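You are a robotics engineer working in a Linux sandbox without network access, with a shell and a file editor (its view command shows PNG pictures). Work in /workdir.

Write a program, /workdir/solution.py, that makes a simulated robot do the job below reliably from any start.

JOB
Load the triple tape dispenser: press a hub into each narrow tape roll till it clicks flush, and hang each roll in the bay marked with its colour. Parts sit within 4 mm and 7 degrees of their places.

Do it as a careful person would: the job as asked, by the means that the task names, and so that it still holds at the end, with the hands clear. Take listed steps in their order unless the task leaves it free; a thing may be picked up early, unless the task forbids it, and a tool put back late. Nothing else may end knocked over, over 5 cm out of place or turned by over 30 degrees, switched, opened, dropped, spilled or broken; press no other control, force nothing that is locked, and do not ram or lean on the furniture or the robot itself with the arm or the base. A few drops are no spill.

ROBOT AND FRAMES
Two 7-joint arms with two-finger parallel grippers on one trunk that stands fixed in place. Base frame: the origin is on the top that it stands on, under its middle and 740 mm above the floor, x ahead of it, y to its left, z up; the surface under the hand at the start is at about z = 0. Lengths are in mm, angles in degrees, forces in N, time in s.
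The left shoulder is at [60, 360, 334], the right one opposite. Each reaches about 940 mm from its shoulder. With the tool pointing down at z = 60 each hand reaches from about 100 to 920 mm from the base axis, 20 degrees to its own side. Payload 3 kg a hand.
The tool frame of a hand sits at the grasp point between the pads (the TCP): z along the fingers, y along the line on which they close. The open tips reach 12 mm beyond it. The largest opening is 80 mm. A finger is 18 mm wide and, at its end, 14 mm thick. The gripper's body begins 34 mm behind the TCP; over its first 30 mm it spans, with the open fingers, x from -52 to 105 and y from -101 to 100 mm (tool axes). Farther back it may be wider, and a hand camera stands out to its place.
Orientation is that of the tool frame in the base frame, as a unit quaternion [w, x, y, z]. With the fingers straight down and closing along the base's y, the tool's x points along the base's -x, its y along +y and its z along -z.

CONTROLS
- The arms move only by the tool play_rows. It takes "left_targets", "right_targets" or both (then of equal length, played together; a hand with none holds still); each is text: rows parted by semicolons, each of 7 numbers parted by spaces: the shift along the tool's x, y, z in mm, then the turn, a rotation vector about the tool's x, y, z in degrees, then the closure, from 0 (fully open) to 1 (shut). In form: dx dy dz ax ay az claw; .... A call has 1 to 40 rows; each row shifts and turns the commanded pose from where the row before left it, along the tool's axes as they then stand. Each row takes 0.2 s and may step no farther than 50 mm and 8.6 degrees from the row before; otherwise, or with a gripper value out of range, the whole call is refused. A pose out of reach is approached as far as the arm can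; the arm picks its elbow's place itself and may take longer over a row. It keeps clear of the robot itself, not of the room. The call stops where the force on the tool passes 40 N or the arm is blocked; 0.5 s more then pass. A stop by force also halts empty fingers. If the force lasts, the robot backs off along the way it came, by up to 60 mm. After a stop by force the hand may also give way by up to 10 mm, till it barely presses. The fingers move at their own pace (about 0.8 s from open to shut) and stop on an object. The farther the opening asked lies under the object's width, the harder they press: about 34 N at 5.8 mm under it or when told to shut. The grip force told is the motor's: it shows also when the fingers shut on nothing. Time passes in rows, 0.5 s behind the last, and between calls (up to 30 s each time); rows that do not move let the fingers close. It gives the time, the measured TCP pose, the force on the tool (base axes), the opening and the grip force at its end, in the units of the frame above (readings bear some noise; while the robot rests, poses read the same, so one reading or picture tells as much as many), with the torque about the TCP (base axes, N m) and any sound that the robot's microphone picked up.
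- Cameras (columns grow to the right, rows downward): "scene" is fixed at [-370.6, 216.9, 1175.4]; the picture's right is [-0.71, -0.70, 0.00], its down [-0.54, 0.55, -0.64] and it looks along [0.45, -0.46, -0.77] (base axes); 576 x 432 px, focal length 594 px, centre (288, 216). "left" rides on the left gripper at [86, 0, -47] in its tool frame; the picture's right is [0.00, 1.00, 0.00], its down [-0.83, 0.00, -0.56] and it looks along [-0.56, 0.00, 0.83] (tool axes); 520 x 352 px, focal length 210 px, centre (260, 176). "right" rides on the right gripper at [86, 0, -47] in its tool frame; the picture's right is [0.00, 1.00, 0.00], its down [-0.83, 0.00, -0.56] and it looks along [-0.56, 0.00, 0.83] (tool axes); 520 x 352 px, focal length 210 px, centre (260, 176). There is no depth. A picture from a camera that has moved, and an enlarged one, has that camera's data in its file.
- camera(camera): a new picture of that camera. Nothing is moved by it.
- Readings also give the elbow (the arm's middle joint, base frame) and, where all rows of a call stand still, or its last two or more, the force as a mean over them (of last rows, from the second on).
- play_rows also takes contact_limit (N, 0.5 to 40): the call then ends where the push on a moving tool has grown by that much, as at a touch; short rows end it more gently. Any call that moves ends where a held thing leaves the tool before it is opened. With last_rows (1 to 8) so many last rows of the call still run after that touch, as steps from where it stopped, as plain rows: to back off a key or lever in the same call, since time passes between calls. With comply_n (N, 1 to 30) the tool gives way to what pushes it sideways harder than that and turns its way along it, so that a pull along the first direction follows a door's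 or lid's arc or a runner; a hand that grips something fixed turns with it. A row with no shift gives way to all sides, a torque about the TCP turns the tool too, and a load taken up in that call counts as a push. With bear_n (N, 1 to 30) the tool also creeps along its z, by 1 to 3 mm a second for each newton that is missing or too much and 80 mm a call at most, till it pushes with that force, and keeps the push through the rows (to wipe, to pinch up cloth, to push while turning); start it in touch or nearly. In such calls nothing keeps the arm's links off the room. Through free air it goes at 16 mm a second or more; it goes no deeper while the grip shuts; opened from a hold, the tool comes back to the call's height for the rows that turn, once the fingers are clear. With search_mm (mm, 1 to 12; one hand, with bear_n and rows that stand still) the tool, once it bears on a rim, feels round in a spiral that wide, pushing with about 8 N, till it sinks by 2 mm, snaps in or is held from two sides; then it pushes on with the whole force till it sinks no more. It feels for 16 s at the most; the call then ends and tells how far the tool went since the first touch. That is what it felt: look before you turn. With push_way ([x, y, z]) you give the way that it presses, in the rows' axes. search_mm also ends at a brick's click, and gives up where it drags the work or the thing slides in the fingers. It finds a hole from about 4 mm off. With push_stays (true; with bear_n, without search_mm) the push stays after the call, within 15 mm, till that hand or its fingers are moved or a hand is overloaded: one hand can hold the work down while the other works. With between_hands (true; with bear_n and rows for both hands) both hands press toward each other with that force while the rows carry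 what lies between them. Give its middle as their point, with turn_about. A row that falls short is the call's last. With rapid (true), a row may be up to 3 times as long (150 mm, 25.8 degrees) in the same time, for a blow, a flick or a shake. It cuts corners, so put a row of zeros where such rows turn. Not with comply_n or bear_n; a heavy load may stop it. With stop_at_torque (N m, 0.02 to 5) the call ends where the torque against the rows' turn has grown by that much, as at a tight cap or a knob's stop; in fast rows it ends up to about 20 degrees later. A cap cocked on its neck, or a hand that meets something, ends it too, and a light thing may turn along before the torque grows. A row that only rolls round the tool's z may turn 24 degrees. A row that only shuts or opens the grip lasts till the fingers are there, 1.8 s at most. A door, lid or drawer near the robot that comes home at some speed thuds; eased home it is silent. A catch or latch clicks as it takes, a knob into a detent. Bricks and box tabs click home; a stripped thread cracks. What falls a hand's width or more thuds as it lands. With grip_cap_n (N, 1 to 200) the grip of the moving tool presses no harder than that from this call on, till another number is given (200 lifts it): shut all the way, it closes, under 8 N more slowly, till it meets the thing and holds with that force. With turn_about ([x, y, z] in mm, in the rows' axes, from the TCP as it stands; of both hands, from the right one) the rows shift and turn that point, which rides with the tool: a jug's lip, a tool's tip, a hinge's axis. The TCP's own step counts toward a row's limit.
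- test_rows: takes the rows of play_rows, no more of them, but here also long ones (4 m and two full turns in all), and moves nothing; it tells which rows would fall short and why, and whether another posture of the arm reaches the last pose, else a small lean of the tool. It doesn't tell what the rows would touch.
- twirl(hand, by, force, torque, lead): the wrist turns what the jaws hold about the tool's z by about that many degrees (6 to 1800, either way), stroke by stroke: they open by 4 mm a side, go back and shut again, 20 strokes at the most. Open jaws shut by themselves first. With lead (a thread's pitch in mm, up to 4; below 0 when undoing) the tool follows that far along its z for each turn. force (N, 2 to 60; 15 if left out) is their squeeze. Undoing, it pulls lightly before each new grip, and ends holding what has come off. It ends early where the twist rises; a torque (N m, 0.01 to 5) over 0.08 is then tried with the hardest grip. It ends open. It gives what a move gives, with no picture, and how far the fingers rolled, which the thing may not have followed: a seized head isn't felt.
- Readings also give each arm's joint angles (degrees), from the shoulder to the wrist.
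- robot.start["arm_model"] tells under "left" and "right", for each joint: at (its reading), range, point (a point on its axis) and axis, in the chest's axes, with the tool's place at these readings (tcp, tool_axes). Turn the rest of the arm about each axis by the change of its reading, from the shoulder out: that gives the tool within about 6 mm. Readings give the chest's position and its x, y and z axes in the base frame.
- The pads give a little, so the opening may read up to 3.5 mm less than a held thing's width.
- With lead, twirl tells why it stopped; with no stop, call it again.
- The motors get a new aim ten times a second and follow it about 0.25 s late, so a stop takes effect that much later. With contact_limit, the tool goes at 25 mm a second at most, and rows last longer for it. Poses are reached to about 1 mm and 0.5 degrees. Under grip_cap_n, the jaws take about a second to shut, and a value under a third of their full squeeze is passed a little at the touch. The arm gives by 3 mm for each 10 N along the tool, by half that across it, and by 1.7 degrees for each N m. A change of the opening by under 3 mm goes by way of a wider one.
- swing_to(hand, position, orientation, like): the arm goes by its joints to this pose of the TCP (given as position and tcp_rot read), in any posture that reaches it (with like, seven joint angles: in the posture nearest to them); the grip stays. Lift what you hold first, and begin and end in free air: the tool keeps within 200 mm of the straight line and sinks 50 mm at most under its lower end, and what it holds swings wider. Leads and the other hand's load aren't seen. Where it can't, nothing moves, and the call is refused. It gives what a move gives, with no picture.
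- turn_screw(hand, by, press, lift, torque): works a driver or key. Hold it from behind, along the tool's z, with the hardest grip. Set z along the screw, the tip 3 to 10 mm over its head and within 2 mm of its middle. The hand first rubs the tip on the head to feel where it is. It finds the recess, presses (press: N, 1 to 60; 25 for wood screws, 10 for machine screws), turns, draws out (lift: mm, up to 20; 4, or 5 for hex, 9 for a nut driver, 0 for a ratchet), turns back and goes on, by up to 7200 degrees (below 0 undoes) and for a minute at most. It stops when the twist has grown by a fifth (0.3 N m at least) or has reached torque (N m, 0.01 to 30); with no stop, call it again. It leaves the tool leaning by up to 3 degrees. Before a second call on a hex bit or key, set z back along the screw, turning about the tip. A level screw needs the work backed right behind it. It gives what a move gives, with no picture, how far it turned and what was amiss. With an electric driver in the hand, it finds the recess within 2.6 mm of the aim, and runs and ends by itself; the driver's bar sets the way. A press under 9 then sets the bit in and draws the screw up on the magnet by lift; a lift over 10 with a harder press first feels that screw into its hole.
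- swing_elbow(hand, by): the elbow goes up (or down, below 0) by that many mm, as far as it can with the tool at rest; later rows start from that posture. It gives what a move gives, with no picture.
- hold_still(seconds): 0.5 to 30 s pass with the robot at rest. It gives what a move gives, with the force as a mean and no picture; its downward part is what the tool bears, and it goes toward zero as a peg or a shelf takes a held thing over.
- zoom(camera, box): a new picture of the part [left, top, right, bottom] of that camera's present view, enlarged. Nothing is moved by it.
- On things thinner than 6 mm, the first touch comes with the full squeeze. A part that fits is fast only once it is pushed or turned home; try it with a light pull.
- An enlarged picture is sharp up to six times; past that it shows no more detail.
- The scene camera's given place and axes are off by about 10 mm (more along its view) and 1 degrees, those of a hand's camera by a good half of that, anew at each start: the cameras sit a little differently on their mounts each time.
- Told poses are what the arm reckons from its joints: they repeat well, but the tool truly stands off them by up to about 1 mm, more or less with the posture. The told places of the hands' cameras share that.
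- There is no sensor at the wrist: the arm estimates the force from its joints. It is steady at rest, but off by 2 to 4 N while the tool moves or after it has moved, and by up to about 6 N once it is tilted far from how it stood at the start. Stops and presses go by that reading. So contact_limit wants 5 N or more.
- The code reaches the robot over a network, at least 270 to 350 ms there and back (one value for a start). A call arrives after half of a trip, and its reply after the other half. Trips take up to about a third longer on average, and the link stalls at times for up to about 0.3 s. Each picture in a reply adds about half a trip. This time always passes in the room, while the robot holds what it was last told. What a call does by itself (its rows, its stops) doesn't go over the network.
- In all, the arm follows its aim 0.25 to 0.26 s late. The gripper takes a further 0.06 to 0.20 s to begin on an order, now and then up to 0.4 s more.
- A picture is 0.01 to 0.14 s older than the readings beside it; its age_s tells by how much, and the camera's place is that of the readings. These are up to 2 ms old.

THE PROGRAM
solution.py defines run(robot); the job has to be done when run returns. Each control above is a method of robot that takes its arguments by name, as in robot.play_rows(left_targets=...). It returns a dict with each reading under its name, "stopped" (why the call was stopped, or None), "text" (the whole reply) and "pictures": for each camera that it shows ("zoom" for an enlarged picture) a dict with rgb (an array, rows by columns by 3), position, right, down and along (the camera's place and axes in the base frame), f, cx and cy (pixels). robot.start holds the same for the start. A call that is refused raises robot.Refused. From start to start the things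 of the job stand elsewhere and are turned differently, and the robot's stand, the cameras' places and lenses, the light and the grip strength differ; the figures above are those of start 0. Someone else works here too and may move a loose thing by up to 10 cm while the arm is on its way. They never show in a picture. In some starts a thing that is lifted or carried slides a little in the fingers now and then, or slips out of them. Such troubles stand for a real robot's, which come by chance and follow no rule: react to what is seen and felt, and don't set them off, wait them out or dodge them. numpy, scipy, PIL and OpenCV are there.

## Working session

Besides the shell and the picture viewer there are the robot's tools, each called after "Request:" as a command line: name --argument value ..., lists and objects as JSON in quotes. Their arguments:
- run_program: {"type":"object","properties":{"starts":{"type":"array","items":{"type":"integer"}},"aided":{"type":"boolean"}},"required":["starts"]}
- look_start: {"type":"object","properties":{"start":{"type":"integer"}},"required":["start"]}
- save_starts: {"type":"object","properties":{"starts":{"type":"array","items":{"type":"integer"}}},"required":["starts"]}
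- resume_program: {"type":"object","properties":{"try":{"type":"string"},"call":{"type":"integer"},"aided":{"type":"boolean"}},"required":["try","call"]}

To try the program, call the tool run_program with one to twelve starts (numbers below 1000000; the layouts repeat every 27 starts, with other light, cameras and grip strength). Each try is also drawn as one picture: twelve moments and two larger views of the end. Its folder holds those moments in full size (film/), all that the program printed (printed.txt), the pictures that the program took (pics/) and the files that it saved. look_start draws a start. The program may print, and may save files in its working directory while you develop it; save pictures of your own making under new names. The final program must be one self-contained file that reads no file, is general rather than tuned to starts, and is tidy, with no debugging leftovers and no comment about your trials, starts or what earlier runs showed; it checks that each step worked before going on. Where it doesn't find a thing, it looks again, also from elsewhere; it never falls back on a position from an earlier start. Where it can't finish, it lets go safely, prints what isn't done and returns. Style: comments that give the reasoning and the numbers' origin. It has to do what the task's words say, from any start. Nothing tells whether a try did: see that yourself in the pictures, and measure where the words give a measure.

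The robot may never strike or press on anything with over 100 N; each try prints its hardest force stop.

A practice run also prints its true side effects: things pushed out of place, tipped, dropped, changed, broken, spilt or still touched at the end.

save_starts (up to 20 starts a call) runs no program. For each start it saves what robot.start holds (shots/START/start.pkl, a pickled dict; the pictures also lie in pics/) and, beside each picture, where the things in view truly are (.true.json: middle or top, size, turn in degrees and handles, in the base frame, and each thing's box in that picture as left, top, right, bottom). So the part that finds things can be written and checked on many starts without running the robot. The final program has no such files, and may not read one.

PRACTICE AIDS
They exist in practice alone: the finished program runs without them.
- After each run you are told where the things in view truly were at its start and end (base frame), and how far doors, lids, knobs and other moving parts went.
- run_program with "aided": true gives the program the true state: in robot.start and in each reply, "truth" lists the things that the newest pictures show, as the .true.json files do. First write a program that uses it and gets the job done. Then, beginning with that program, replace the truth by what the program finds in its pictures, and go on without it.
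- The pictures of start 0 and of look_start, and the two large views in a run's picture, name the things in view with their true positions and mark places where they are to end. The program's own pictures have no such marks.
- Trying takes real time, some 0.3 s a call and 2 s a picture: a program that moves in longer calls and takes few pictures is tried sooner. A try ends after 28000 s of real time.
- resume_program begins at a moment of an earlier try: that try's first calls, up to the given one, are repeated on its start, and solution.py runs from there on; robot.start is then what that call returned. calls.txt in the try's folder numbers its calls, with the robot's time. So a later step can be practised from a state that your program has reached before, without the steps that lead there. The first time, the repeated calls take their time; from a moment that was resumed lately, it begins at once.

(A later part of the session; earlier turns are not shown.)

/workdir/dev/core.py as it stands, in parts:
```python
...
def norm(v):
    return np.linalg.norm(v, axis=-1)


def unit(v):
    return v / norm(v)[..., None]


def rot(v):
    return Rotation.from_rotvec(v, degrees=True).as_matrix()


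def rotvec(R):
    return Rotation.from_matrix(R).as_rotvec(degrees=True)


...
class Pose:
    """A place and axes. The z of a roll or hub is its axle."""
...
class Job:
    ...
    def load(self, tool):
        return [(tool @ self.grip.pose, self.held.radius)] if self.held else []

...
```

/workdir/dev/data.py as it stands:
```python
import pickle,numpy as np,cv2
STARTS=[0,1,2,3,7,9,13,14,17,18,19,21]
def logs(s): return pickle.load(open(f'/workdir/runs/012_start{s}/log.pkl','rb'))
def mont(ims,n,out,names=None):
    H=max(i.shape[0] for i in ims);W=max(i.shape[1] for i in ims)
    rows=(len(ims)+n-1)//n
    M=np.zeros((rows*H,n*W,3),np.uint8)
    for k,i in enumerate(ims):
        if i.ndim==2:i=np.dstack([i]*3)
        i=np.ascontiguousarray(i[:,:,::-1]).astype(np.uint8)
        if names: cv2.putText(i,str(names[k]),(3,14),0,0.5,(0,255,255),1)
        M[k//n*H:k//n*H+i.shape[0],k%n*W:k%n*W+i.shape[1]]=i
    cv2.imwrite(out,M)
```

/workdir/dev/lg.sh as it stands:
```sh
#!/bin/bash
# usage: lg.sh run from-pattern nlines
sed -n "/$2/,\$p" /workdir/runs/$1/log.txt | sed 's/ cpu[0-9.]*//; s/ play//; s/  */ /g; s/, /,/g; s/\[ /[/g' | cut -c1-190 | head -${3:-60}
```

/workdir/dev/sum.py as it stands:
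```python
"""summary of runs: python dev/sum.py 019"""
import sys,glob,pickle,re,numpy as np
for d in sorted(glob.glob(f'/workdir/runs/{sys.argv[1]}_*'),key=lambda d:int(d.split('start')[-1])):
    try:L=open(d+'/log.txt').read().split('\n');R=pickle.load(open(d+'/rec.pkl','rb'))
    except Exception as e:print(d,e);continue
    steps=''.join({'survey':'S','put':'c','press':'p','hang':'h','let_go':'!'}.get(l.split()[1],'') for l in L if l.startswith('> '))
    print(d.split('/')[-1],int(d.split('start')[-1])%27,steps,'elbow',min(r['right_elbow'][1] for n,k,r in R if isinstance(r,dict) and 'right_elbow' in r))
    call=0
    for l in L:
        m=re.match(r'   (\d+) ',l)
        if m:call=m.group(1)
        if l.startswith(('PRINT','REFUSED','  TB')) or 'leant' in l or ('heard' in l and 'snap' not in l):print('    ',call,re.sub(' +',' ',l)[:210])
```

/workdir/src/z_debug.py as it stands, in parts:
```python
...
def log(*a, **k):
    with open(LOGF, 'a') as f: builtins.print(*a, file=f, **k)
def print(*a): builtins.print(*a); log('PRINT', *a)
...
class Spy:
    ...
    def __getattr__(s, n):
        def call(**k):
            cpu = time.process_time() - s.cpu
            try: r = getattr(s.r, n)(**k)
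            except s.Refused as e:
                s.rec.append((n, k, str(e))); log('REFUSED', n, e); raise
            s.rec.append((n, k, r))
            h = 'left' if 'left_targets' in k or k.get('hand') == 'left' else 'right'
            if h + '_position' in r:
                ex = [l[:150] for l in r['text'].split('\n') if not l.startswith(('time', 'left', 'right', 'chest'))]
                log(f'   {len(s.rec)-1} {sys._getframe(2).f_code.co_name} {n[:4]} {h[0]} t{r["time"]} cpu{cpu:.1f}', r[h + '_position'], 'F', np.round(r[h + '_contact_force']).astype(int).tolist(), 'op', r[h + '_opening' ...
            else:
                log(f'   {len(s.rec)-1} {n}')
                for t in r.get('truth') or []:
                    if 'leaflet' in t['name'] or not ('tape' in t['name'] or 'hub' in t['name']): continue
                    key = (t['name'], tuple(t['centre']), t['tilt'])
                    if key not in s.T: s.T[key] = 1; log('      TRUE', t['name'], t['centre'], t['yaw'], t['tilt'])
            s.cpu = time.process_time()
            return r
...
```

```bash
cd /workdir && python dev/sum.py 021 | cut -c1-150 | sed 's/Setback: the right hand did not get there//; s/; the commanded.*//'; for s in 29 33 35; do grep -h -B4 "blocked.*\]$" runs/021_start$s/log.txt | grep -v "TRUE\|fit" | sed 's/ cpu[0-9.]*//; s/ play//; s/  */ /g; s/, /,/g' | cut -c1-130; echo; done
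```

```text
021_start1 1 Sc!SccpppchchchS elbow -634.1
     49 PRINT  (stopped in row 5 (right hand): the held thing left the tool
021_start29 2 Sccpppchc!Sc!Sc!Sch!S!Shc!c!Sc!hS elbow -484.1
     165  165 go play r t304.0 cpu0.1 [392.0, -302.6, 107.7] F [1, -1, -2] op 8.9 q [80, -23, -81, 171, 25, 5, -98] ['the right forearm leant on somet
     165 PRINT  (stopped in row 22 (right hand): the arm was blocked (forearm on something outside); the comm
     166  166 g hold r t305.7 cpu0.0 [391.9, -302.2, 107.7] F [1, -1, -2] op 8.9 q [80, -23, -81, 171, 25, 5, -98] ['the right forearm leant on someth
     167  167 go play r t311.0 cpu0.0 [321.1, -321.0, 90.6] F [1, -2, -3] op 8.9 q [23, 10, -17, 150, 8, 66, -1] ['the right forearm leant on somethin
     185  185 go play r t348.7 cpu0.1 [405.8, -297.1, 109.3] F [1, -1, -2] op 8.9 q [85, -22, -88, 164, 47, 21, -131] ['the right forearm leant on som
     185 PRINT  (stopped in row 26 (right hand): the arm was blocked (forearm on something outside); the comm
     186  186 g hold r t350.5 cpu0.0 [405.8, -297.1, 109.2] F [1, 0, -2] op 8.9 q [85, -22, -88, 164, 47, 21, -131] ['the right forearm leant on somet
     187  187 go play r t356.1 cpu0.0 [320.8, -320.3, 90.2] F [1, -3, -2] op 8.9 q [19, 10, -12, 150, 7, 66, 0] ['the right forearm leant on something
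     210  210 go play r t403.4 cpu0.1 [417.6, -287.3, 94.3] F [1, -1, -2] op 8.9 q [105, -20, -109, 157, 53, 31, -144] ['the right forearm leant on so
     210 PRINT  (stopped in row 1 (right hand): the arm was blocked (forearm on something outside); the comma
     255 PRINT Setback: the green roll does not sit in the hand as it should
     279 PRINT Setback: not found: the green roll
     334 PRINT Setback: the yellow roll has moved
     346  346 go play r t666.6 cpu0.1 [294.2, -163.5, 159.2] F [2, -2, -2] op 8.9 q [71, -29, -49, 174, 18, 29, -128] ['the right forearm leant on som
     346 PRINT  (stopped in row 29 (right hand): the arm was blocked (forearm on something outside); the comm
     388 PRINT Setback: the yellow roll has moved
021_start30 3 S!!cccpppchchch!Sh!Sh!Sh!ShS elbow -476.0
     32 PRINT Setback: the red roll has moved
     38 PRINT Setback: the red roll has moved
     256 PRINT Setback: the dispenser's marks are not in sight
     289 PRINT Setback: the dispenser's marks are not in sight
     324 PRINT Setback: the dispenser's marks are not in sight
     357 PRINT Setback: the dispenser's marks are not in sight
021_start31 4 Scccpppchchc!hS elbow -552.1
     224 PRINT Setback: the yellow roll has moved
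021_start32 5 Sccpppchchc!ShS!!S elbow -448.0
     210 PRINT Setback: the yellow roll is no longer where it was
     248 PRINT Setback: the yellow roll has moved
     250 PRINT Setback: the hand cannot get at the parts that are left
021_start33 6 Sccpppc!Sc!Shchc!ShS elbow -485.2
     134  134 go play r t256.0 cpu0.1 [344.6, -229.1, 103.0] F [-3, 3, -4] op 9.3 q [97, -24, -97, 163, 34, 36, -140] ['the right forearm leant on som
     134 PRINT  (stopped in row 1 (right hand): the arm was blocked
     135  135 g hold r t257.8 cpu0.0 [344.6, -229.1, 103.0] F [-3, 3, -4] op 9.3 q [97, -24, -97, 163, 34, 36, -140] ['the right forearm leant on some
     136  136 go play r t263.9 cpu0.0 [353.1, -222.1, 91.4] F [-1, 1, -1] op 9.3 q [44, 15, -14, 141, -5, 66, -7] ['the right forearm leant on somethi
     159  159 feel play r t308.0 cpu0.0 [342.3, -223.8, 84.1] F [-2, 3, -4] op 8.9 q [108, -25, -107, 162, 39, 33, -145] ['the right forearm leant on 
     160  160 jaws play r t309.2 cpu0.0 [342.3, -223.4, 84.1] F [-3, 3, -2] op 27.9 q [108, -25, -107, 162, 39, 33, -145] ['the right forearm leant on
     161  161 go play r t310.3 cpu0.0 [342.5, -225.0, 84.1] F [-2, 3, -3] op 27.9 q [107, -25, -107, 162, 39, 33, -145] ['the right forearm leant on s
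     161 PRINT  (stopped in row 2 (right hand): the arm was blocked (forearm on something outside); the comma
     162  162 g hold r t312.1 cpu0.0 [342.5, -225.0, 84.1] F [-2, 3, -3] op 27.9 q [107, -25, -107, 162, 39, 33, -145] ['the right forearm leant on so
     163  163 jaws play r t315.5 cpu0.0 [342.4, -224.8, 84.3] F [-2, 2, -2] op 35.9 q [107, -25, -106, 162, 39, 33, -145] ['the right forearm leant on
     164  164 go play r t316.9 cpu0.0 [346.5, -235.1, 129.4] F [-2, 3, -3] op 35.9 q [81, -18, -81, 163, 40, 44, -142] ['the right forearm leant on so
     251  251 feel play r t471.8 cpu0.0 [342.9, -225.0, 69.5] F [-2, 3, -3] op 8.9 q [114, -27, -114, 161, 40, 32, -147] ['the right forearm leant on 
     252  252 jaws play r t473.2 cpu0.0 [342.8, -224.8, 69.5] F [-3, 3, -2] op 27.9 q [114, -27, -114, 161, 40, 32, -147] ['the right forearm leant on
     253  253 go play r t474.3 cpu0.0 [343.5, -227.0, 69.8] F [-3, 3, -2] op 27.9 q [114, -27, -114, 161, 40, 32, -147] ['the right forearm leant on s
     253 PRINT  (stopped in row 2 (right hand): the arm was blocked (forearm on something outside); the comma
     254  254 g hold r t476.1 cpu0.0 [343.5, -227.0, 69.8] F [-3, 3, -2] op 27.9 q [114, -27, -114, 161, 40, 32, -147] ['the right forearm leant on so
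     255  255 jaws play r t477.4 cpu0.0 [343.6, -227.1, 69.8] F [-3, 3, -2] op 35.9 q [114, -27, -114, 161, 40, 32, -147] ['the right forearm leant on
     256  256 go play r t478.8 cpu0.0 [347.4, -236.9, 114.7] F [-3, 3, -2] op 35.9 q [93, -14, -91, 162, 46, 45, -148] ['the right forearm leant on so
021_start35 8 Scccpppchchc!c!Sc!Sc!Sc!!S!!!! elbow -492.0
     224 PRINT Setback: the yellow roll has moved
     240  240 go play r t457.6 cpu0.0 [420.3, -161.8, 257.8] F [0, 2, -3] op 8.6 q [63, -32, -45, 167, -19, 12, -64] ['the right forearm leant on some
     240 PRINT  (stopped in row 5 (right hand): the arm was blocked (forearm on something outside); the comma
     241  241 g hold r t459.6 cpu0.0 [420.1, -161.9, 257.4] F [1, 3, -2] op 8.6 q [63, -32, -45, 167, -19, 12, -64] ['the right forearm leant on somet
     242  242 go play r t461.6 cpu0.1 [355.3, -124.3, 204.6] F [1, 3, -2] op 8.6 q [39, -21, -2, 168, -26, 19, -15] ['the right forearm leant on somet
     264  264 go play r t510.7 cpu0.0 [396.7, -183.9, 196.8] F [0, 2, -2] op 8.6 q [69, -29, -53, 172, 0, 7, -92] ['the right forearm leant on somethi
     264 PRINT  (stopped in row 5 (right hand): the arm was blocked (forearm on something outside); the comma
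     287  287 go play r t562.4 cpu0.0 [399.5, -184.3, 199.4] F [1, 0, -1] op 8.6 q [69, -29, -52, 171, 11, 8, -104] ['the right forearm leant on somet
     287 PRINT  (stopped in row 6 (right hand): the arm was blocked (forearm on something outside); the comma
     310 PRINT  (stopped in row 4 (right hand): the force on the tool passed its limit at 40 N (the readings 
     314 PRINT  (None)
     320 PRINT  (None)
     323 PRINT  (None)
     326 PRINT  (None)
     329 PRINT  (None)
     332 PRINT Not done: no roll hangs in these bays: yellow
021_start36 9 ScccpppchchchS elbow -552.0
021_start37 10 Sccccpppc!Sc!Sc!hchchS elbow -534.1
     157 PRINT  (stopped in row 1 (right hand): the held thing left the tool
     179 PRINT  (stopped in row 1 (right hand): the held thing left the tool
     208 PRINT Setback: the red roll has moved
021_start38 11 Scc!cpppchchchS elbow -553.9
     64 PRINT Setback: the yellow roll has moved
021_start39 12 SccpppchchchS elbow -542.0
021_start40 13 ScccppcpchchchS elbow -552.9
 163 jaws r t297.0 [310.6,-320.3,45.0] F [0,-2,0] op 8.9 q [30,19,-21,150,14,59,-5] ['stops so far: 1,the hardest at 40 N']
< grasp green[ 309.9 -320.5 24. ]t0.0 = None grip P[-14.3 -0.1 15.4]t45.0
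 164 go r t298.8 [320.4,-320.6,89.9] F [-2,-2,-2] op 8.9 q [30,11,-23,150,9,66,-1] ['stops so far: 1,the hardest at 40 N']
> put P[ 417.6 -264.5 66. ]t90.0
 165 go r t304.0 [392.0,-302.6,107.7] F [1,-1,-2] op 8.9 q [80,-23,-81,171,25,5,-98] ['the right forearm leant on something,up to 
--
 183 jaws r t341.1 [309.8,-319.7,44.3] F [-1,-2,0] op 8.9 q [22,18,-14,150,11,58,-3] ['hardest press of base,trunk or arm so far: 
< grasp green[ 310.2 -320.2 24. ]t0.0 = None grip P[-14.6 -0.6 14.1]t45.0
 184 go r t342.9 [320.4,-320.1,90.1] F [-2,-2,-3] op 8.9 q [22,11,-16,150,8,66,-1] ['hardest press of base,trunk or arm so far: 37
> put P[ 417.6 -264.1 66. ]t90.0
 185 go r t348.7 [405.8,-297.1,109.3] F [1,-1,-2] op 8.9 q [85,-22,-88,164,47,21,-131] ['the right forearm leant on something,up t
--
> check_grip V
< check_grip = None grip P[-14.6 0.5 14.1]t47.2
 210 go r t403.4 [417.6,-287.3,94.3] F [1,-1,-2] op 8.9 q [105,-20,-109,157,53,31,-144] ['the right forearm leant on something,up 
--
 344 jaws r t657.5 [206.5,-153.6,56.4] F [-1,-3,-1] op 8.9 q [42,12,18,156,-22,52,13] ['hardest press of base,trunk or arm so far:
< grasp yellow[ 218.3 -154.3 31.8]t24.5 = None grip P[-18.7 -7. 18.6]t46.6
 345 go r t659.2 [208.1,-144.4,103.5] F [0,-2,-3] op 8.9 q [42,3,20,156,-15,60,8] ['hardest press of base,trunk or arm so far: 37 
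> put P[ 266.6 -160. 66. ]t90.0
 346 go r t666.6 [294.2,-163.5,159.2] F [2,-2,-2] op 8.9 q [71,-29,-49,174,18,29,-128] ['the right forearm leant on something,up t

> check_grip V
< check_grip = None grip P[-14.9 0.2 14.9]t42.8
 134 go r t256.0 [344.6,-229.1,103.0] F [-3,3,-4] op 9.3 q [97,-24,-97,163,34,36,-140] ['the right forearm leant on something,up t
--
> check_grip V
< check_grip = None grip P[-14.7 0.1 15.3]t42.9
 158 go r t306.6 [342.4,-223.3,90.5] F [-3,2,-3] op 8.9 q [105,-24,-104,162,40,34,-145] ['hardest press of base,trunk or arm so fa
 159 feel r t308.0 [342.3,-223.8,84.1] F [-2,3,-4] op 8.9 q [108,-25,-107,162,39,33,-145] ['the right forearm leant on something,u
 160 jaws r t309.2 [342.3,-223.4,84.1] F [-3,3,-2] op 27.9 q [108,-25,-107,162,39,33,-145] ['the right forearm leant on something,
 161 go r t310.3 [342.5,-225.0,84.1] F [-2,3,-3] op 27.9 q [107,-25,-107,162,39,33,-145] ['the right forearm leant on something,up
--
> check_grip V
< check_grip = None grip P[-14.7 0.2 14.7]t42.0
 250 go r t469.7 [341.1,-222.3,90.8] F [-3,4,-3] op 8.9 q [107,-22,-105,162,43,36,-148] ['hardest press of base,trunk or arm so fa
 251 feel r t471.8 [342.9,-225.0,69.5] F [-2,3,-3] op 8.9 q [114,-27,-114,161,40,32,-147] ['the right forearm leant on something,u
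 252 jaws r t473.2 [342.8,-224.8,69.5] F [-3,3,-2] op 27.9 q [114,-27,-114,161,40,32,-147] ['the right forearm leant on something,
 253 go r t474.3 [343.5,-227.0,69.8] F [-3,3,-2] op 27.9 q [114,-27,-114,161,40,32,-147] ['the right forearm leant on something,up

> put P[ 444. -239.3 66. ]t90.0
 237 go r t451.7 [242.5,-84.5,260.2] F [2,0,-3] op 8.6 q [52,-22,3,151,4,69,22] 
 238 go r t453.6 [310.0,-94.7,260.4] F [1,1,-2] op 8.6 q [51,-25,0,156,-13,53,5] 
 239 go r t455.5 [388.1,-113.0,259.6] F [0,2,-2] op 8.6 q [48,-25,-13,162,-24,25,-24] 
 240 go r t457.6 [420.3,-161.8,257.8] F [0,2,-3] op 8.6 q [63,-32,-45,167,-19,12,-64] ['the right forearm leant on something,up to
--
 261 go r t502.3 [239.2,-87.4,96.2] F [1,-1,-1] op 9.0 q [43,5,7,153,21,48,0] ['hardest press of base,trunk or arm so far: 88 N','
> put P[ 444.1 -239.4 66. ]t90.0
 262 go r t505.6 [313.7,-123.2,199.6] F [1,1,-4] op 8.6 q [39,-21,6,162,-5,42,-18] ['hardest press of base,trunk or arm so far: 88
 263 go r t507.6 [373.0,-155.7,199.2] F [0,1,-2] op 8.6 q [44,-22,-14,171,-6,14,-55] ['hardest press of base,trunk or arm so far: 
 264 go r t510.7 [396.7,-183.9,196.8] F [0,2,-2] op 8.6 q [69,-29,-53,172,0,7,-92] ['the right forearm leant on something,up to 12
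--
 284 go r t554.4 [234.1,-87.1,94.1] F [0,-4,-3] op 9.0 q [32,5,18,154,22,48,-1] ['hardest press of base,trunk or arm so far: 100 N
> put P[ 444.2 -239.4 66. ]t90.0
 285 go r t557.7 [310.6,-121.9,200.8] F [1,2,-2] op 8.6 q [32,-22,14,162,1,42,-22] ['hardest press of base,trunk or arm so far: 10
 286 go r t559.6 [370.4,-152.9,199.1] F [1,1,-2] op 8.6 q [39,-22,-6,170,2,15,-60] ['hardest press of base,trunk or arm so far: 10
 287 go r t562.4 [399.5,-184.3,199.4] F [1,0,-1] op 8.6 q [69,-29,-52,171,11,8,-104] ['the right forearm leant on something,up to 
```

```bash
cd /workdir && python - <<'EOF'
import pickle
for s,ii in ((29,(165,210,346)),(33,(134,251)),(35,(240,264,287,310))):
    R=pickle.load(open(f'runs/021_start{s}/rec.pkl','rb'))
    for i in ii:
        r=R[i][2];print(s,i,r['right_elbow'],[l[:200] for l in r['text'].split('\n') if 'leant' in l or 'hardest' in l])
R=pickle.load(open(f'runs/021_start29/rec.pkl','rb'))
for i,(n,k,r) in enumerate(R):
    if isinstance(r,dict) and 'stops so far' in r.get('text',''):print(i,n,r['text']);break
print(R[0][2]['arm_model']['right'])
EOF
ls runs/021_start33/film
```

```text
29 165 [120.2, -484.1, 630.0] ['the right forearm leant on something, up to 62 N', 'hardest press of base, trunk or arm so far: 37 N', 'stops so far: 2, the hardest at 40 N']
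29 210 [169.0, -469.9, 622.0] ['the right forearm leant on something, up to 31 N', 'hardest press of base, trunk or arm so far: 37 N', 'stops so far: 4, the hardest at 40 N']
29 346 [84.0, -482.0, 635.7] ['the right forearm leant on something, up to 34 N', 'hardest press of base, trunk or arm so far: 37 N', 'stops so far: 5, the hardest at 40 N']
33 134 [158.9, -484.8, 619.0] ['the right forearm leant on something, up to 49 N', 'hardest press of base, trunk or arm so far: 37 N']
33 251 [199.0, -485.0, 601.1] ['the right forearm leant on something, up to 46 N', 'hardest press of base, trunk or arm so far: 45 N']
35 240 [57.9, -492.0, 633.0] ['the right forearm leant on something, up to 136 N', 'hardest press of base, trunk or arm so far: 88 N']
35 264 [83.1, -484.9, 635.1] ['the right forearm leant on something, up to 127 N', 'hardest press of base, trunk or arm so far: 100 N']
35 287 [81.9, -486.1, 635.1] ['the right forearm leant on something, up to 83 N', 'hardest press of base, trunk or arm so far: 100 N']
35 310 [225.1, -238.1, 587.8] ['hardest press of base, trunk or arm so far: 100 N', 'stops so far: 4, the hardest at 40 N']
82 play_rows time: 156.7
left_position: [328.0, 172.1, 894.9]
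left_tcp_rot: [0.512, 0.253, 0.804, -0.162]
left_contact_force: [0.6, 1.4, -0.3]
left_torque: [-0.18, 0.05, -0.26]
left_opening: 79.9
left_grasp_force: 0.0
left_joint angles: [33.9, -45.1, 0.4, 100.3, 1.0, 59.8, -0.5]
left_elbow: [-77.8, 451.9, 615.1]
right_position: [420.2, -233.7, 38.6]
right_tcp_rot: [-0.052, -0.17, 0.984, -0.008]
right_contact_force: [-0.6, -0.3, -1.8]
right_torque: [0.13, -0.3, -0.16]
right_opening: 9.2
right_grasp_force: 23.7
right_joint angles: [32.6, 16.0, -10.7, 153.6, 11.3, 17.1, -8.4]
right_elbow: [208.1, -283.9, 614.8]
right joints allow a turn about the tool's z of: [160.0, -250.0]
chest position: [-0.1, -0.1, 334.0]
chest axes: [[1.0, 0.0, 0.0], [0.0, 1.0, -0.0001], [0.0, 0.0001, 1.0]]
stops so far: 1, the hardest at 40 N
stopped in row 1 (right hand): the force on the tool passed its limit at 40 N (the readings are from after the stop); the commanded pose is now the measured one
{'at': [19.5, -0.79, 4.54, 126.4, 0.09, 54.41, 24.01], 'range': [[-164.0, 164.0], [-99.0, 99.0], [-164.0, 164.0], [6.0, 174.0], [-164.0, 164.0], [-33.0, 179.0], [-209.0, 119.0]], 'point': [[60.0, -360.0, 0.0], [60.0, -360.0, 0.0], [55.9, -361.5, 316.0], [131.2, -327.8, 317.1], [460.3, -181.3, 160.6], [460.3, -181.3, 160.6], [540.6, -145.5, 53.6]], 'axis': [[0.0, 0.0, 1.0], [-0.3338, 0.9427, 0.0], [-0.013, -0.0046, 0.9999], [-0.4073, 0.9133, -0.0011], [0.7427, 0.3305, -0.5823], [-0.4065, 0.9137, 0.0002], [-0.0005, 0.0, -1.0]], 'slides': [False, False, False, False, False, False, False], 'tcp': [540.6, -145.5, -46.4], 'tool_axes': [[-1.0, 0.0004, 0.0005], [0.0004, 1.0, 0.0], [-0.0005, 0.0, -1.0]]}
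00_0s.png
01_26s.png
02_51s.png
03_87s.png
04_111s.png
05_142s.png
06_178s.png
07_222s.png
08_278s.png
09_366s.png
10_453s.png
11_540s.png
```

View /workdir/runs/021_start33/film.png

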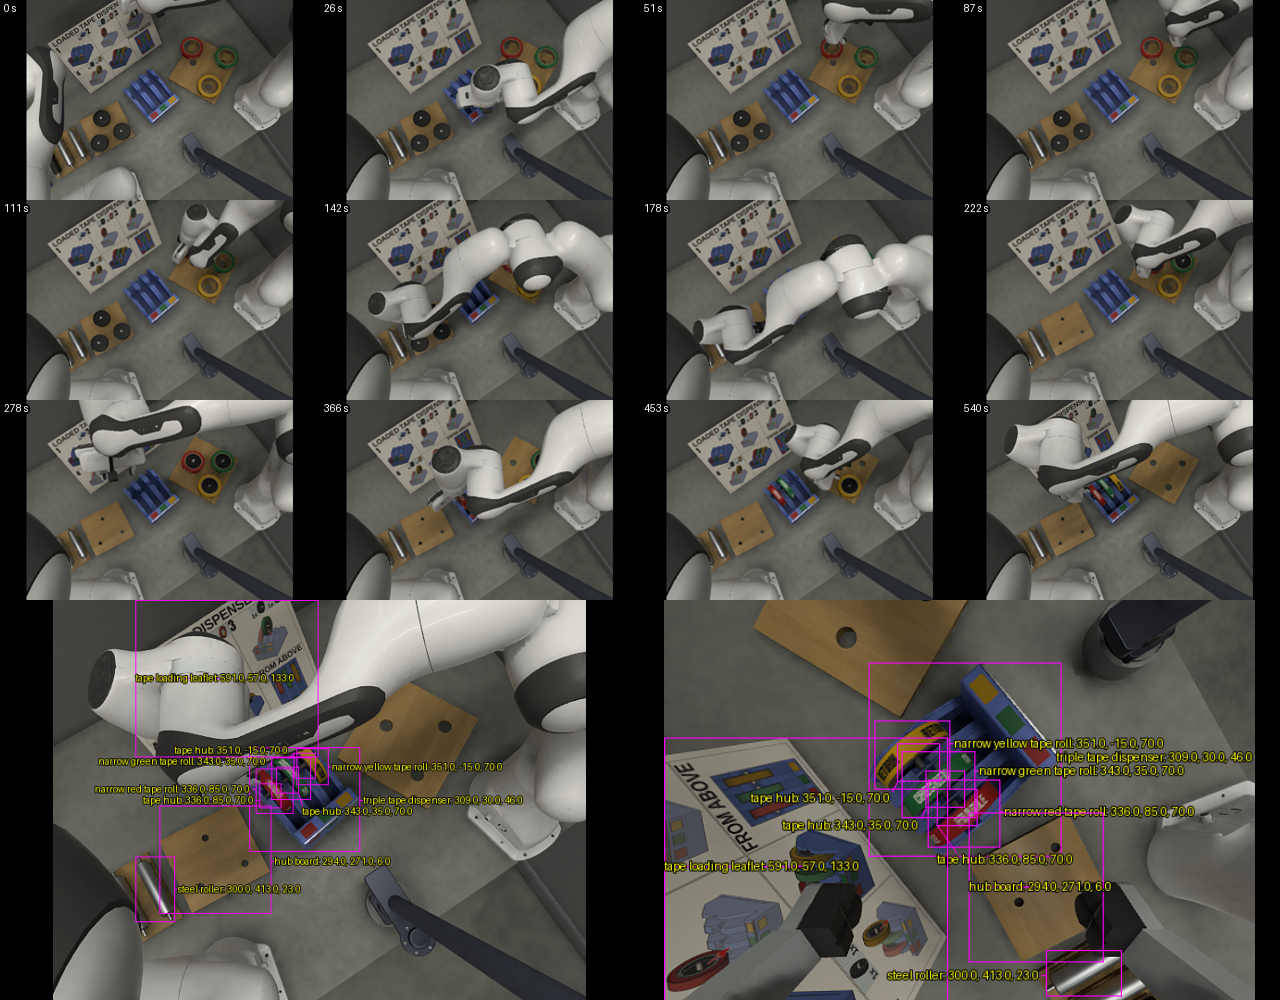

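```bash
cd /workdir && cat > dev/ikdata.py <<'EOF'
import pickle,glob,numpy as np
D=[];M=None
for f in sorted(glob.glob('/workdir/runs/02[0-9]_*/rec.pkl')):
    R=pickle.load(open(f,'rb'));last=R[0][2];M=last['arm_model']['right'];q0=last['right_joint angles']
    for i,(n,k,r) in enumerate(R[1:],1):
        if not isinstance(r,dict) or 'right_position' not in r:continue
        if n=='play_rows' and 'right_targets' in k and not r['stopped'] and 'bear_n' not in k:
            rows=np.array([x.split() for x in k['right_targets'].split(';')],float)
            D.append(dict(f=f.split('/')[-2],i=i,home=q0,q0=last['right_joint angles'],q1=r['right_joint angles'],rows=rows,e0=last['right_elbow'],e1=r['right_elbow'],dt=r['time']-last['time'],feel='contact_limit' in k,p0=last['right_position'],p1=r['right_position']))
        last=r
    print(f,q0)
pickle.dump((D,M),open('/workdir/dev/ik.pkl','wb'));print(len(D))
EOF
python dev/ikdata.py; cat > dev/ikfit.py <<'EOF'
import sys,pickle;sys.path.insert(0,'/workdir/dev')
from core import *
np.set_printoptions(precision=1,suppress=True,linewidth=200)
D,M=pickle.load(open('/workdir/dev/ik.pkl','rb'))
AT=np.radians(M['at']);P=np.array(M['point'])+[0,0,334];A=unit(np.array(M['axis']));RNG=np.radians(M['range'])
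def rod(a,t):
    K=np.array([[0,-a[2],a[1]],[a[2],0,-a[0]],[-a[1],a[0],0]]);return np.eye(3)+np.sin(t)*K+(1-np.cos(t))*K@K
def fk(q):
    R=np.eye(3);t=np.zeros(3);ps=[];ax=[]
    for i in range(7):
        ps.append(R@P[i]+t);ax.append(R@A[i]);r=rod(A[i],q[i]-AT[i]);t=t+R@(P[i]-r@P[i]);R=R@r
    p=R@(np.array(M['tcp'])+[0,0,334])+t;ps=np.array(ps);ax=np.array(ax)
    return p,R@np.array(M['tool_axes']).T,np.r_[np.cross(ax,p-ps).T/1000,ax.T],ps
def swivel(q):
    ps=fk(q)[3];w=unit(ps[4]-ps[0]);e=ps[3]-ps[0];up=unit(Z-w*w[2]);return np.degrees(np.arctan2(e@np.cross(w,up),e@up))
def sim(d,k=0,home=None,W=np.ones(7),sub=2):
    q=np.radians(d['q0']);p,R,J,ps=fk(q);T=Pose(p,R);home=np.radians(d['home']) if home is None else home
    for row in list(d['rows'])+[np.zeros(7)]*2:
        for s in range(sub):
            G=T@Pose(row[:3]*(s+1)/sub,rot(row[3:6]*(s+1)/sub))
            e=np.r_[(G.p-p)/1000,np.radians(rotvec(G.R@R.T))];Jp=(J*W).T@np.linalg.inv((J*W)@J.T+1e-6*np.eye(6))
            q=q+Jp@e+(np.eye(7)-Jp@J)@(k*(home-q));p,R,J,ps=fk(q)
        T=G
    return q,ps[3]
if __name__=='__main__':
    L=[d for d in D if len(d['rows'])>8 and not d['feel']][::3];print(len(L))
    print('drift',np.percentile([abs(swivel(np.radians(d['q1']))-swivel(np.radians(d['q0']))) for d in L],[50,90,100]))
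    for nm,kw in (('pinv',{}),('home.01',dict(k=.01)),('home.05',dict(k=.05)),('mid.01',dict(k=.01,home=RNG.mean(1))),('mid.05',dict(k=.05,home=RNG.mean(1)))):
        print(nm,np.percentile([norm(sim(d,**kw)[1]-d['e1']) for d in L],[50,75,90,100]))
EOF
python dev/ikfit.py
```

```text
/workdir/runs/020_start0/rec.pkl [-87.8, -24.2, -0.9, 136.9, -0.4, 67.3, -88.5]
/workdir/runs/020_start2/rec.pkl [17.3, -11.0, 5.7, 124.8, 1.2, 66.1, 22.4]
/workdir/runs/020_start7/rec.pkl [-85.7, -21.0, -3.0, 143.6, -1.4, 57.5, -87.9]
/workdir/runs/021_start1/rec.pkl [-17.1, -33.3, 1.3, 154.1, 0.8, 59.1, -16.5]
/workdir/runs/021_start29/rec.pkl [19.5, -0.8, 4.5, 126.4, 0.1, 54.4, 24.0]
/workdir/runs/021_start30/rec.pkl [-0.3, 16.4, 0.4, 101.5, -0.1, 62.1, 0.1]
/workdir/runs/021_start31/rec.pkl [-87.8, -21.8, -1.0, 142.3, -0.3, 59.5, -88.5]
/workdir/runs/021_start32/rec.pkl [21.1, 2.8, 4.9, 120.3, -0.3, 56.8, 26.1]
/workdir/runs/021_start33/rec.pkl [22.0, 2.0, 4.8, 121.5, -0.2, 56.5, 27.0]
/workdir/runs/021_start35/rec.pkl [16.8, 12.2, 5.0, 105.5, -1.2, 62.4, 22.3]
/workdir/runs/021_start36/rec.pkl [-81.6, -24.3, -6.4, 136.9, -2.9, 67.4, -86.4]
/workdir/runs/021_start37/rec.pkl [-86.3, -22.8, -2.3, 140.4, -1.0, 62.4, -87.9]
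/workdir/runs/021_start38/rec.pkl [-88.3, -20.8, -0.5, 143.9, -0.2, 56.9, -88.7]
/workdir/runs/021_start39/rec.pkl [-8.5, -13.3, 0.9, 142.3, 0.3, 50.9, -7.8]
/workdir/runs/021_start40/rec.pkl [-32.7, -37.5, 0.4, 152.8, 0.3, 64.5, -32.4]
2650
187
drift [ 5.2 17.5 87.1]
pinv [  1.8   3.1   4.6 349.6]
home.01 [  7.   19.7  31.8 308.8]
home.05 [ 19.6  52.   89.3 466.5]
mid.01 [  5.9  13.3  23.1 301.8]
mid.05 [ 17.8  33.7  61.5 455.5]
```

```bash
cd /workdir && sed -i "s/if not l.startswith(('time', 'left', 'right', 'chest'))/if not l.startswith(('time', 'left', 'right', 'chest', 'stops so', 'hardest'))/" src/z_debug.py && cat > dev/stands.py <<'EOF'
import sys,glob,re
for d in sorted(glob.glob(f'/workdir/runs/{sys.argv[1]}_*')):
    out=[];on=False;col=None
    for l in open(d+'/log.txt'):
        l=re.sub(r'\.0\b| +(?=[ \]])|,','',l.strip())
        if l.startswith('> grasp'):col=re.match(r'> grasp (\w+)',l).group(1)
        if l.startswith('> put') and 't90' in l:out.append('\n  '+col+l[7:-3]);on=False;st=True
        elif l.startswith('> put'):st=False
        if l.startswith('< put') and st:on=True;c=col
        if l.startswith('> hang'):on=False
        if on and l.startswith('TRUE narrow '+c):out.append(l.split('roll')[1])
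    print(d.split('_')[-1],*out)
EOF
python dev/stands.py 021 | cut -c1-220
```

```text
start1 
  red[ 413. -436.4 66.]  [414 -436 66] -23 90 
  green[ 413. -436.4 66.]  [413 -437 66] -23 90 
  yellow[ 413. -436.4 66.]  [414 -434 66] -23 90
start29 
  red[ 417.6 -264.5 66.]  [417 -265 66] 0 90 
  green[ 417.6 -264.5 66.] 
  green[ 417.6 -264.1 66.] 
  green[ 417.6 -264.3 66.] 
  green[ 417.7 -264. 66.]  [418 -268 66] 0 90 
  yellow[ 309. -202.4 66.]  [218 -154 33] 11 24 
  yellow[ 266.6 -160. 66.] 
  yellow[ 266.9 -160. 66.]  [238 -188 66] -135 90
start30 
  red[ 342.4 -212.9 66.]  [343 -214 66] 22 90 
  green[ 365.3 -268.4 66.]  [367 -273 66] 23 90 
  yellow[ 342.4 -212.9 66.]  [342 -213 66] -158 90
start31 
  red[ 334.6 -627.3 66.]  [337 -627 65] -23 90 
  green[ 205.5 -693.9 66.]  [205 -691 65] 148 87 
  yellow[ 324.9 -620.8 66.]  [326 -615 65] -44 87
start32 
  red[ 367. -207.7 66.]  [366 -206 66] 22 90 
  green[ 367. -207.7 66.]  [367 -207 66] -159 90 
  yellow[ 296.3 -160.2 66.]  [289 -162 65] 69 87
start33 
  red[ 334.4 -203.6 66.] 
  red[ 334. -203.6 66.] 
  green[ 357. -258.9 66.]  [358 -261 66] -158 90 
  yellow[ 334. -203.5 66.]
start35 
  red[ 432.5 -241.6 66.]  [436 -241 66] -1 90 
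  green[ 432.5 -241.6 66.]  [432 -244 66] 0 90 
  yellow[ 331.9 -163.8 66.]  [249 -92 33] 1 24 
  yellow[ 444. -239.3 66.] 
  yellow[ 444.1 -239.4 66.] 
  yellow[ 444.2 -239.4 66.] 
  yellow[ 289.8 -121.3 66.]
start36 
  red[ 257.9 -613.6 66.]  [259 -613 66] 180 90 
  green[ 118. -679. 66.]  [118 -680 65] -41 87 
  yellow[ 166.9 -646.3 66.]  [172 -646 66] -68 90
start37 
  red[ 420.7 -544. 66.] 
  red[ 420.8 -543.8 66.] 
  red[ 421.1 -544.2 66.]  [405 -541 66] 159 90 
  green[ 304.7 -611.3 66.]  [301 -614 65] -41 93 
  yellow[ 421.1 -544.2 66.]  [424 -541 66] 158 90
start38 
  red[ 347. -629.6 66.]  [349 -629 66] 158 90 
  green[ 266.7 -663.3 66.]  [267 -664 66] -68 90 
  yellow[ 337.3 -623.1 66.]  [338 -619 65] 134 90
start39 
  red[ 416.4 -388.9 66.]  [417 -389 66] 23 90 
  green[ 416.4 -388.9 66.]  [418 -391 66] 22 90 
  yellow[ 404.9 -331.1 66.]  [405 -328 66] 180 90
start40 
  red[ 386.7 -493.3 66.]  [382 -492 66] 3 90 
  green[ 375.2 -491.1 66.]  [375 -491 66] 158 90 
  yellow[ 398.2 -435.6 66.]  [398 -433 66] -22 90
```

```bash
cd /workdir && dev/lg.sh 021_start29 '^   322 ' 26 | sed "s/\['hardest.*//" ; echo; dev/lg.sh 021_start35 '^   213 ' 22| sed "s/\['hardest.*//"; echo;  dev/lg.sh 021_start37 '^   199 ' 18
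```

```text
 322 go r t620.0 [330.6,-223.5,111.8] F [1,-1,-2] op 8.9 q [110,-14,-104,157,28,52,-149] 
 323 camera
 TRUE narrow yellow tape roll [316.0,-209.0,111.0] 44.0 90
 TRUE tape hub [316.0,-209.0,111.0] -135.0 90
> check_grip V
 fit check_grip 1 outline [P[315.3 -208.9 111.7]t87.6,0.89]
< check_grip = None grip P[-14.8 0.4 15.1]t42.6
 324 go r t621.5 [323.7,-217.3,89.5] F [1,-2,-2] op 8.9 q [118,-22,-113,157,23,47,-147] 
 325 feel r t623.3 [324.7,-216.8,66.1] F [1,-3,-1] op 8.9 q [124,-27,-121,156,19,43,-146] 
 326 jaws r t624.5 [324.6,-216.8,66.0] F [0,-3,-1] op 28.1 q [124,-27,-121,156,19,43,-146] 
 327 go r t625.9 [357.1,-249.6,76.1] F [2,-2,-2] op 28.1 q [123,-26,-124,151,16,50,-147] 
< put = None grip None
> grasp yellow[309.3 -202.2 66.8]t89.7 P[0. 0. 51.3]t90.0
 328 jaws r t627.1 [357.2,-249.5,76.1] F [2,-2,-2] op 50.2 q [123,-26,-124,151,16,50,-147] 
 329 go r t630.2 [359.4,-199.7,194.9] F [0,-2,0] op 50.2 q [144,56,-113,164,73,66,-106] 
 330 travel swin r t635.3 [359.3,-200.7,194.7] F [0,0,0] op 50.2 q [27,-25,-1,170,21,30,-73] 
 331 go r t637.0 [330.6,-187.7,241.4] F [0,-2,-2] op 50.2 q [15,-32,20,162,10,55,-26] 
 332 travel swin r t638.6 [330.5,-188.7,241.3] F [-1,-1,0] op 50.2 q [33,-30,0,162,-2,54,-17] 
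 333 go r t639.6 [328.0,-183.6,251.2] F [0,-1,-1] op 50.2 q [32,-29,2,158,-1,60,-10] 
 334 camera
 TRUE narrow yellow tape roll [218.0,-154.0,33.0] 11.0 24
 TRUE tape hub [218.0,-154.0,33.0] -148.0 24
 fit find 1 outline [P[309.3 -202.2 66.8]t89.7,0.00]
 fit find 1 outline [P[309.3 -202.2 66. ]t90.0,0.00]
PRINT Setback: the yellow roll has moved
> let_go

 213 jaws r t402.5 [309.8,-142.8,44.8] F [2,2,0] op 9.4 q [31,17,-5,153,67,50,13] 
< grasp yellow[309.2 -142.4 24. ]t0.0 = None grip P[-14.3 -0.2 15.2]t45.1
 214 go r t404.5 [316.5,-151.0,90.7] F [1,1,-2] op 9.4 q [30,7,-7,156,59,53,21] 
> put P[331.9 -163.8 66. ]t90.0
 215 go r t411.0 [354.2,-186.5,112.8] F [1,2,-2] op 9.4 q [66,11,-50,150,52,65,-161] 
 216 camera
 TRUE narrow yellow tape roll [340.0,-172.0,112.0] 45.0 90
 TRUE tape hub [340.0,-172.0,112.0] -135.0 90
> check_grip V
 fit check_grip 1 outline [P[338.7 -170.5 111.8]t85.1,0.89]
< check_grip = None grip P[-14.9 -0.1 16.1]t40.5
 217 go r t413.1 [346.7,-178.6,90.2] F [1,1,-1] op 9.4 q [62,18,-46,147,58,71,-168] 
 218 feel r t415.1 [348.3,-179.3,65.8] F [1,0,2] op 9.4 q [59,24,-43,146,62,71,-172] 
 219 jaws r t416.4 [348.4,-179.4,65.0] F [1,1,0] op 28.1 q [59,24,-43,146,62,71,-172] 
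 220 go r t417.9 [381.1,-212.2,75.7] F [2,3,0] op 28.1 q [56,26,-46,141,58,76,-172] 
< put = None grip None
> grasp yellow[333. -163.8 65.8]t89.8 P[0. 0. 51.3]t90.0
 221 jaws r t419.4 [380.8,-212.0,75.3] F [2,2,0] op 50.0 q [56,26,-46,141,58,76,-172] 
 222 go r t422.4 [366.2,-168.0,193.0] F [1,0,1] op 50.0 q [41,-22,-11,169,20,22,-62] 
 223 go r t424.3 [357.9,-146.9,252.3] F [1,0,0] op 50.0 q [25,-26,11,158,6,48,-14] 
 224 camera
 TRUE narrow yellow tape roll [249.0,-92.0,33.0] 1.0 24

 199 go r t374.5 [409.5,-573.6,111.7] F [1,-3,1] op 8.8 q [-73,15,27,141,43,55,-148] 
 200 camera
 TRUE narrow red tape roll [417.0,-555.0,110.0] 158.0 90
 TRUE tape hub [417.0,-555.0,110.0] -19.0 90
> check_grip V
 fit check_grip 1 outline [P[416.7 -554.4 111.1]t89.7,0.97]
< check_grip = None grip P[-14.1 0.3 15.2]t44.1
 201 go r t376.1 [413.8,-562.8,90.8] F [-1,-2,0] op 8.8 q [-72,18,28,142,45,51,-150] 
 202 feel r t377.8 [413.3,-564.3,67.9] F [-1,-1,3] op 9.0 q [-71,23,26,140,44,49,-150] 
 203 jaws r t379.2 [413.4,-564.2,67.9] F [-1,-2,3] op 27.9 q [-71,23,26,140,44,49,-150] 
 204 go r t380.6 [395.5,-606.4,78.3] F [0,-2,3] op 27.9 q [-74,22,23,137,39,54,-150] 
< put = None grip None
> grasp red[421. -544.9 67.6]t89.8 P[0. 0. 51.3]t90.0
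 205 jaws r t381.9 [395.7,-606.3,78.3] F [0,-2,2] op 49.9 q [-73,22,23,137,39,54,-150] 
 206 go r t386.0 [421.5,-546.2,253.7] F [0,-2,0] op 49.9 q [-82,-30,55,149,30,54,-28] 
 207 travel swin r t388.5 [422.0,-546.1,253.3] F [-2,-2,1] op 49.9 q [-27,-18,-1,150,0,48,-5] 
 208 camera
 TRUE narrow red tape roll [405.0,-541.0,66.0] 159.0 90
```

```bash
cd /workdir && dev/lg.sh 021_start30 '^< survey' 22 | cut -c1-250; echo; dev/lg.sh 021_start30 '^   241 ' 40 | grep -v TRUE| cut -c1-120; echo; dev/lg.sh 021_start32 '^   236 ' 40 | grep -v "go r\|swin"| cut -c1-200; python dev/rp.py 021_start30 32 38 246 249 252 256 2>&1 | tail -1
```

```text
< survey = None grip None
 BENCH [red[357.3 -178.9 24. ]t0.0,green[288.8 -386.4 20.2]t10.0,yellow[144. -208. 19.4]t10.0,hub[151.3 250.2 21. ]t0.0,hub[255.1 217.3 24. ]t0.0,hub[351.1 266.8 24. ]t0.0] P[196.9 30.7 0. ]
> grasp red[357.3 -178.9 24. ]t0.0 P[0. 46. 4.]t0.0
 28 jaws r t62.4 [340.7,89.2,320.1] F [-1,1,-1] op 35.7 q [44,18,16,95,-4,98,3] ['head pan,tilt: [-13.2,68.8]']
 29 go r t65.7 [379.8,-219.0,163.2] F [0,0,-1] op 35.7 q [26,-15,-3,165,-1,30,-5] ['head pan,tilt: [-13.2,68.8]']
 30 camera
 fit find 1 outline [P[357.8 -179.1 23.7]t1.1,0.93]
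 fit find 1 outline [P[357.9 -179. 24. ]t0.0,0.92]
 31 go r t67.8 [381.4,-218.8,78.3] F [0,1,0] op 35.7 q [27,4,-3,164,2,12,-8] ['head pan,tilt: [-13.2,68.8]']
 32 camera
 TRUE narrow red tape roll [287.0,-195.0,24.0] -108.0 0
 fit grasp 2 outline [P[357.8 -179.1 23.6]t1.0,0.47]
 fit grasp 2 outline [P[357.9 -179. 24. ]t0.0,0.46]
 fit grasp 1 outline [P[357.9 -179. 24. ]t0.0,0.00]
PRINT Setback: the red roll has moved
> let_go
 33 g hold r t70.3 [381.2,-219.0,78.5] F [0,2,1] op 35.7 q [27,4,-3,164,2,12,-8] ['head pan,tilt: [-13.2,68.8]']
 34 jaws r t71.5 [381.2,-219.0,78.4] F [0,2,1] op 43.8 q [27,4,-3,164,2,12,-8] ['head pan,tilt: [-13.2,68.8]']
 35 go r t73.0 [381.0,-218.7,128.0] F [-1,2,-1] op 43.8 q [26,-8,-3,165,-1,22,-6] ['head pan,tilt: [-13.2,68.8]']
< let_go = None grip None
> grasp red[357.9 -179. 24. ]t0.0 P[0. 46. 4.]t0.0
 36 jaws r t75.1 [381.3,-218.9,128.0] F [-1,2,0] op 35.7 q [26,-8,-3,165,-1,22,-6] ['head pan,tilt: [-13.2,68.8]']

 241 camera
 fit grasp 2 outline [P[342.8 -212.2 63.7]t90.0,0.97]
 fit grasp 2 outline [P[342.5 -212.5 66. ]t90.0,0.78]
 fit grasp 1 outline [P[342.6 -212.5 64.2]t89.8,0.99]
 242 go r t461.3 [355.1,-207.3,145.3] F [-1,1,-1] op 50.1 q [25,-10,2,161,2,40,4] ['head pan,tilt: [-13.2,68.8]']
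 243 feel r t463.4 [351.4,-208.7,116.1] F [0,0,-1] op 50.1 q [25,-6,2,162,2,33,4] ['head pan,tilt: [-13.2,68.8]']
 244 jaws r t464.9 [351.5,-208.7,116.3] F [-2,0,-2] op 23.7 q [25,-6,2,162,2,33,4] ['head pan,tilt: [-13.2,68.8]']
< grasp yellow[342.5 -212.5 66. ]t90.0 = None grip P[0.6 -0.2 51.2]t90.0
 245 go r t466.7 [353.5,-207.6,166.7] F [-1,1,-1] op 23.7 q [25,-15,2,161,2,44,4] ['head pan,tilt: [-13.2,68.8]']
> hang yellow[342.5 -212.5 66. ]t90.0
 246 go r t469.8 [307.4,76.5,271.6] F [-1,0,-4] op 23.7 q [36,-4,25,132,2,51,53] ['head pan,tilt: [-13.2,68.8]']
 247 travel swin r t471.4 [307.6,76.5,271.1] F [-1,1,-1] op 23.7 q [48,-4,12,132,1,51,54] ['head pan,tilt: [-13.2,68.8]'
 248 camera
 249 go r t474.5 [311.8,38.3,320.1] F [0,1,-4] op 23.7 q [47,6,11,110,-1,94,1] ['head pan,tilt: [-13.2,68.8]']
 250 camera
 251 go r t478.4 [374.9,103.5,319.8] F [0,2,-3] op 23.7 q [42,8,5,111,29,74,60] ['head pan,tilt: [-13.2,68.8]']
 252 camera
 253 go r t482.2 [281.1,-71.5,320.5] F [2,0,-3] op 23.7 q [44,-12,8,131,1,91,-1] ['head pan,tilt: [-13.2,68.8]']
 254 camera
 255 go r t485.0 [221.6,99.0,320.0] F [0,1,-1] op 23.7 q [53,10,19,106,-2,95,2] ['head pan,tilt: [-13.2,68.8]']
 256 camera
PRINT Setback: the dispenser's marks are not in sight
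> let_go
 257 g hold r t487.4 [221.8,98.6,320.1] F [0,2,0] op 23.7 q [53,10,19,106,-2,95,2] ['head pan,tilt: [-13.2,68.8]']
 258 go r t490.7 [352.7,-208.4,166.3] F [-1,1,-2] op 23.7 q [32,-15,-6,161,-1,44,6] ['head pan,tilt: [-13.2,68.8]']
 259 feel r t494.3 [352.3,-208.6,116.6] F [-1,2,0] op 23.7 q [33,-5,-6,162,1,34,4] ['head pan,tilt: [-13.2,68.8]',"stopp
 260 jaws r t495.8 [352.2,-208.6,116.5] F [0,3,-1] op 30.9 q [33,-6,-6,162,0,33,5] ['head pan,tilt: [-13.2,68.8]']
 261 go r t497.4 [360.3,-205.3,166.0] F [-2,1,-2] op 30.9 q [32,-13,-5,160,-1,43,6] ['head pan,tilt: [-13.2,68.8]']
< let_go = None grip None
> survey [] 0

 237 feel r t453.0 [386.7,-25.6,122.4] F [0,1,1] op 24.0 q [35,9,10,145,-3,26,53] ["stopped in row 18 (right hand): the force on the tool changed by as much as was asked; the commanded pose 
 238 jaws r t454.3 [386.7,-25.6,122.3] F [0,1,1] op 31.0 q [35,9,10,145,-3,26,53] 
 240 camera
 TRUE narrow yellow tape roll [385.0,-25.0,70.0] -6.0 90
 TRUE tape hub [385.0,-25.0,70.0] 174.0 90
 fit hanging 1 outline [P[386. -25. 70.2]t89.8,0.88]
< hang yellow[386. -25. 70.2]t89.8 = None grip None
> survey [] 30
 242 jaws r t460.6 [360.7,-212.1,319.5] F [1,1,-1] op 80.0 q [27,-17,-1,136,0,90,0] 
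 243 camera
 245 camera
> gather {}
 fit hanging 2 outline [P[395.3 74.6 70.3]t89.0,0.89]
 fit hanging 2 outline [P[390.5 25. 69.3]t89.8,0.83]
 fit hanging 2 outline [P[385. -24.8 70.9]t83.1,0.62]
< gather = [] grip None
< survey = None grip None
 BENCH [red[395.3 74.6 70.3]t89.0,green[390.5 25. 69.3]t89.8,yellow[385. -24.8 70.9]t83.1] P[355.8 28.2 0. ]t0.0 P[318.6 -226.6 0. ]t0.0 {'red','yellow','green'}
> grasp yellow[385. -24.8 70.9]t83.1 P[0. 0. 51.3]t90.0
 246 jaws r t468.9 [363.0,109.1,320.8] F [1,1,-2] op 49.9 q [36,8,13,111,28,73,60] 
 248 camera
 fit find 1 outline [P[410.5 -20.8 32. ]t89.4,1.00]
PRINT Setback: the yellow roll has moved
> let_go
 249 g hold r t473.6 [383.5,-42.6,256.4] F [0,1,0] op 49.9 q [33,-13,10,146,10,42,43] 
 250 jaws r t474.9 [383.5,-42.6,256.3] F [0,1,0] op 57.9 q [33,-13,10,146,10,42,43] 
< let_go = None grip None
PRINT Setback: the hand cannot get at the parts that are left
> let_go
 251 g hold r t481.8 [383.5,-42.6,256.3] F [0,1,0] op 57.9 q [33,-13,10,146,10,42,43] 
 252 jaws r t483.0 [383.5,-42.6,256.3] F [0,1,0] op 65.9 q [33,-13,10,146,10,42,43] 
< let_go = None grip None
> survey [] 0
KeyError: 'right'
```

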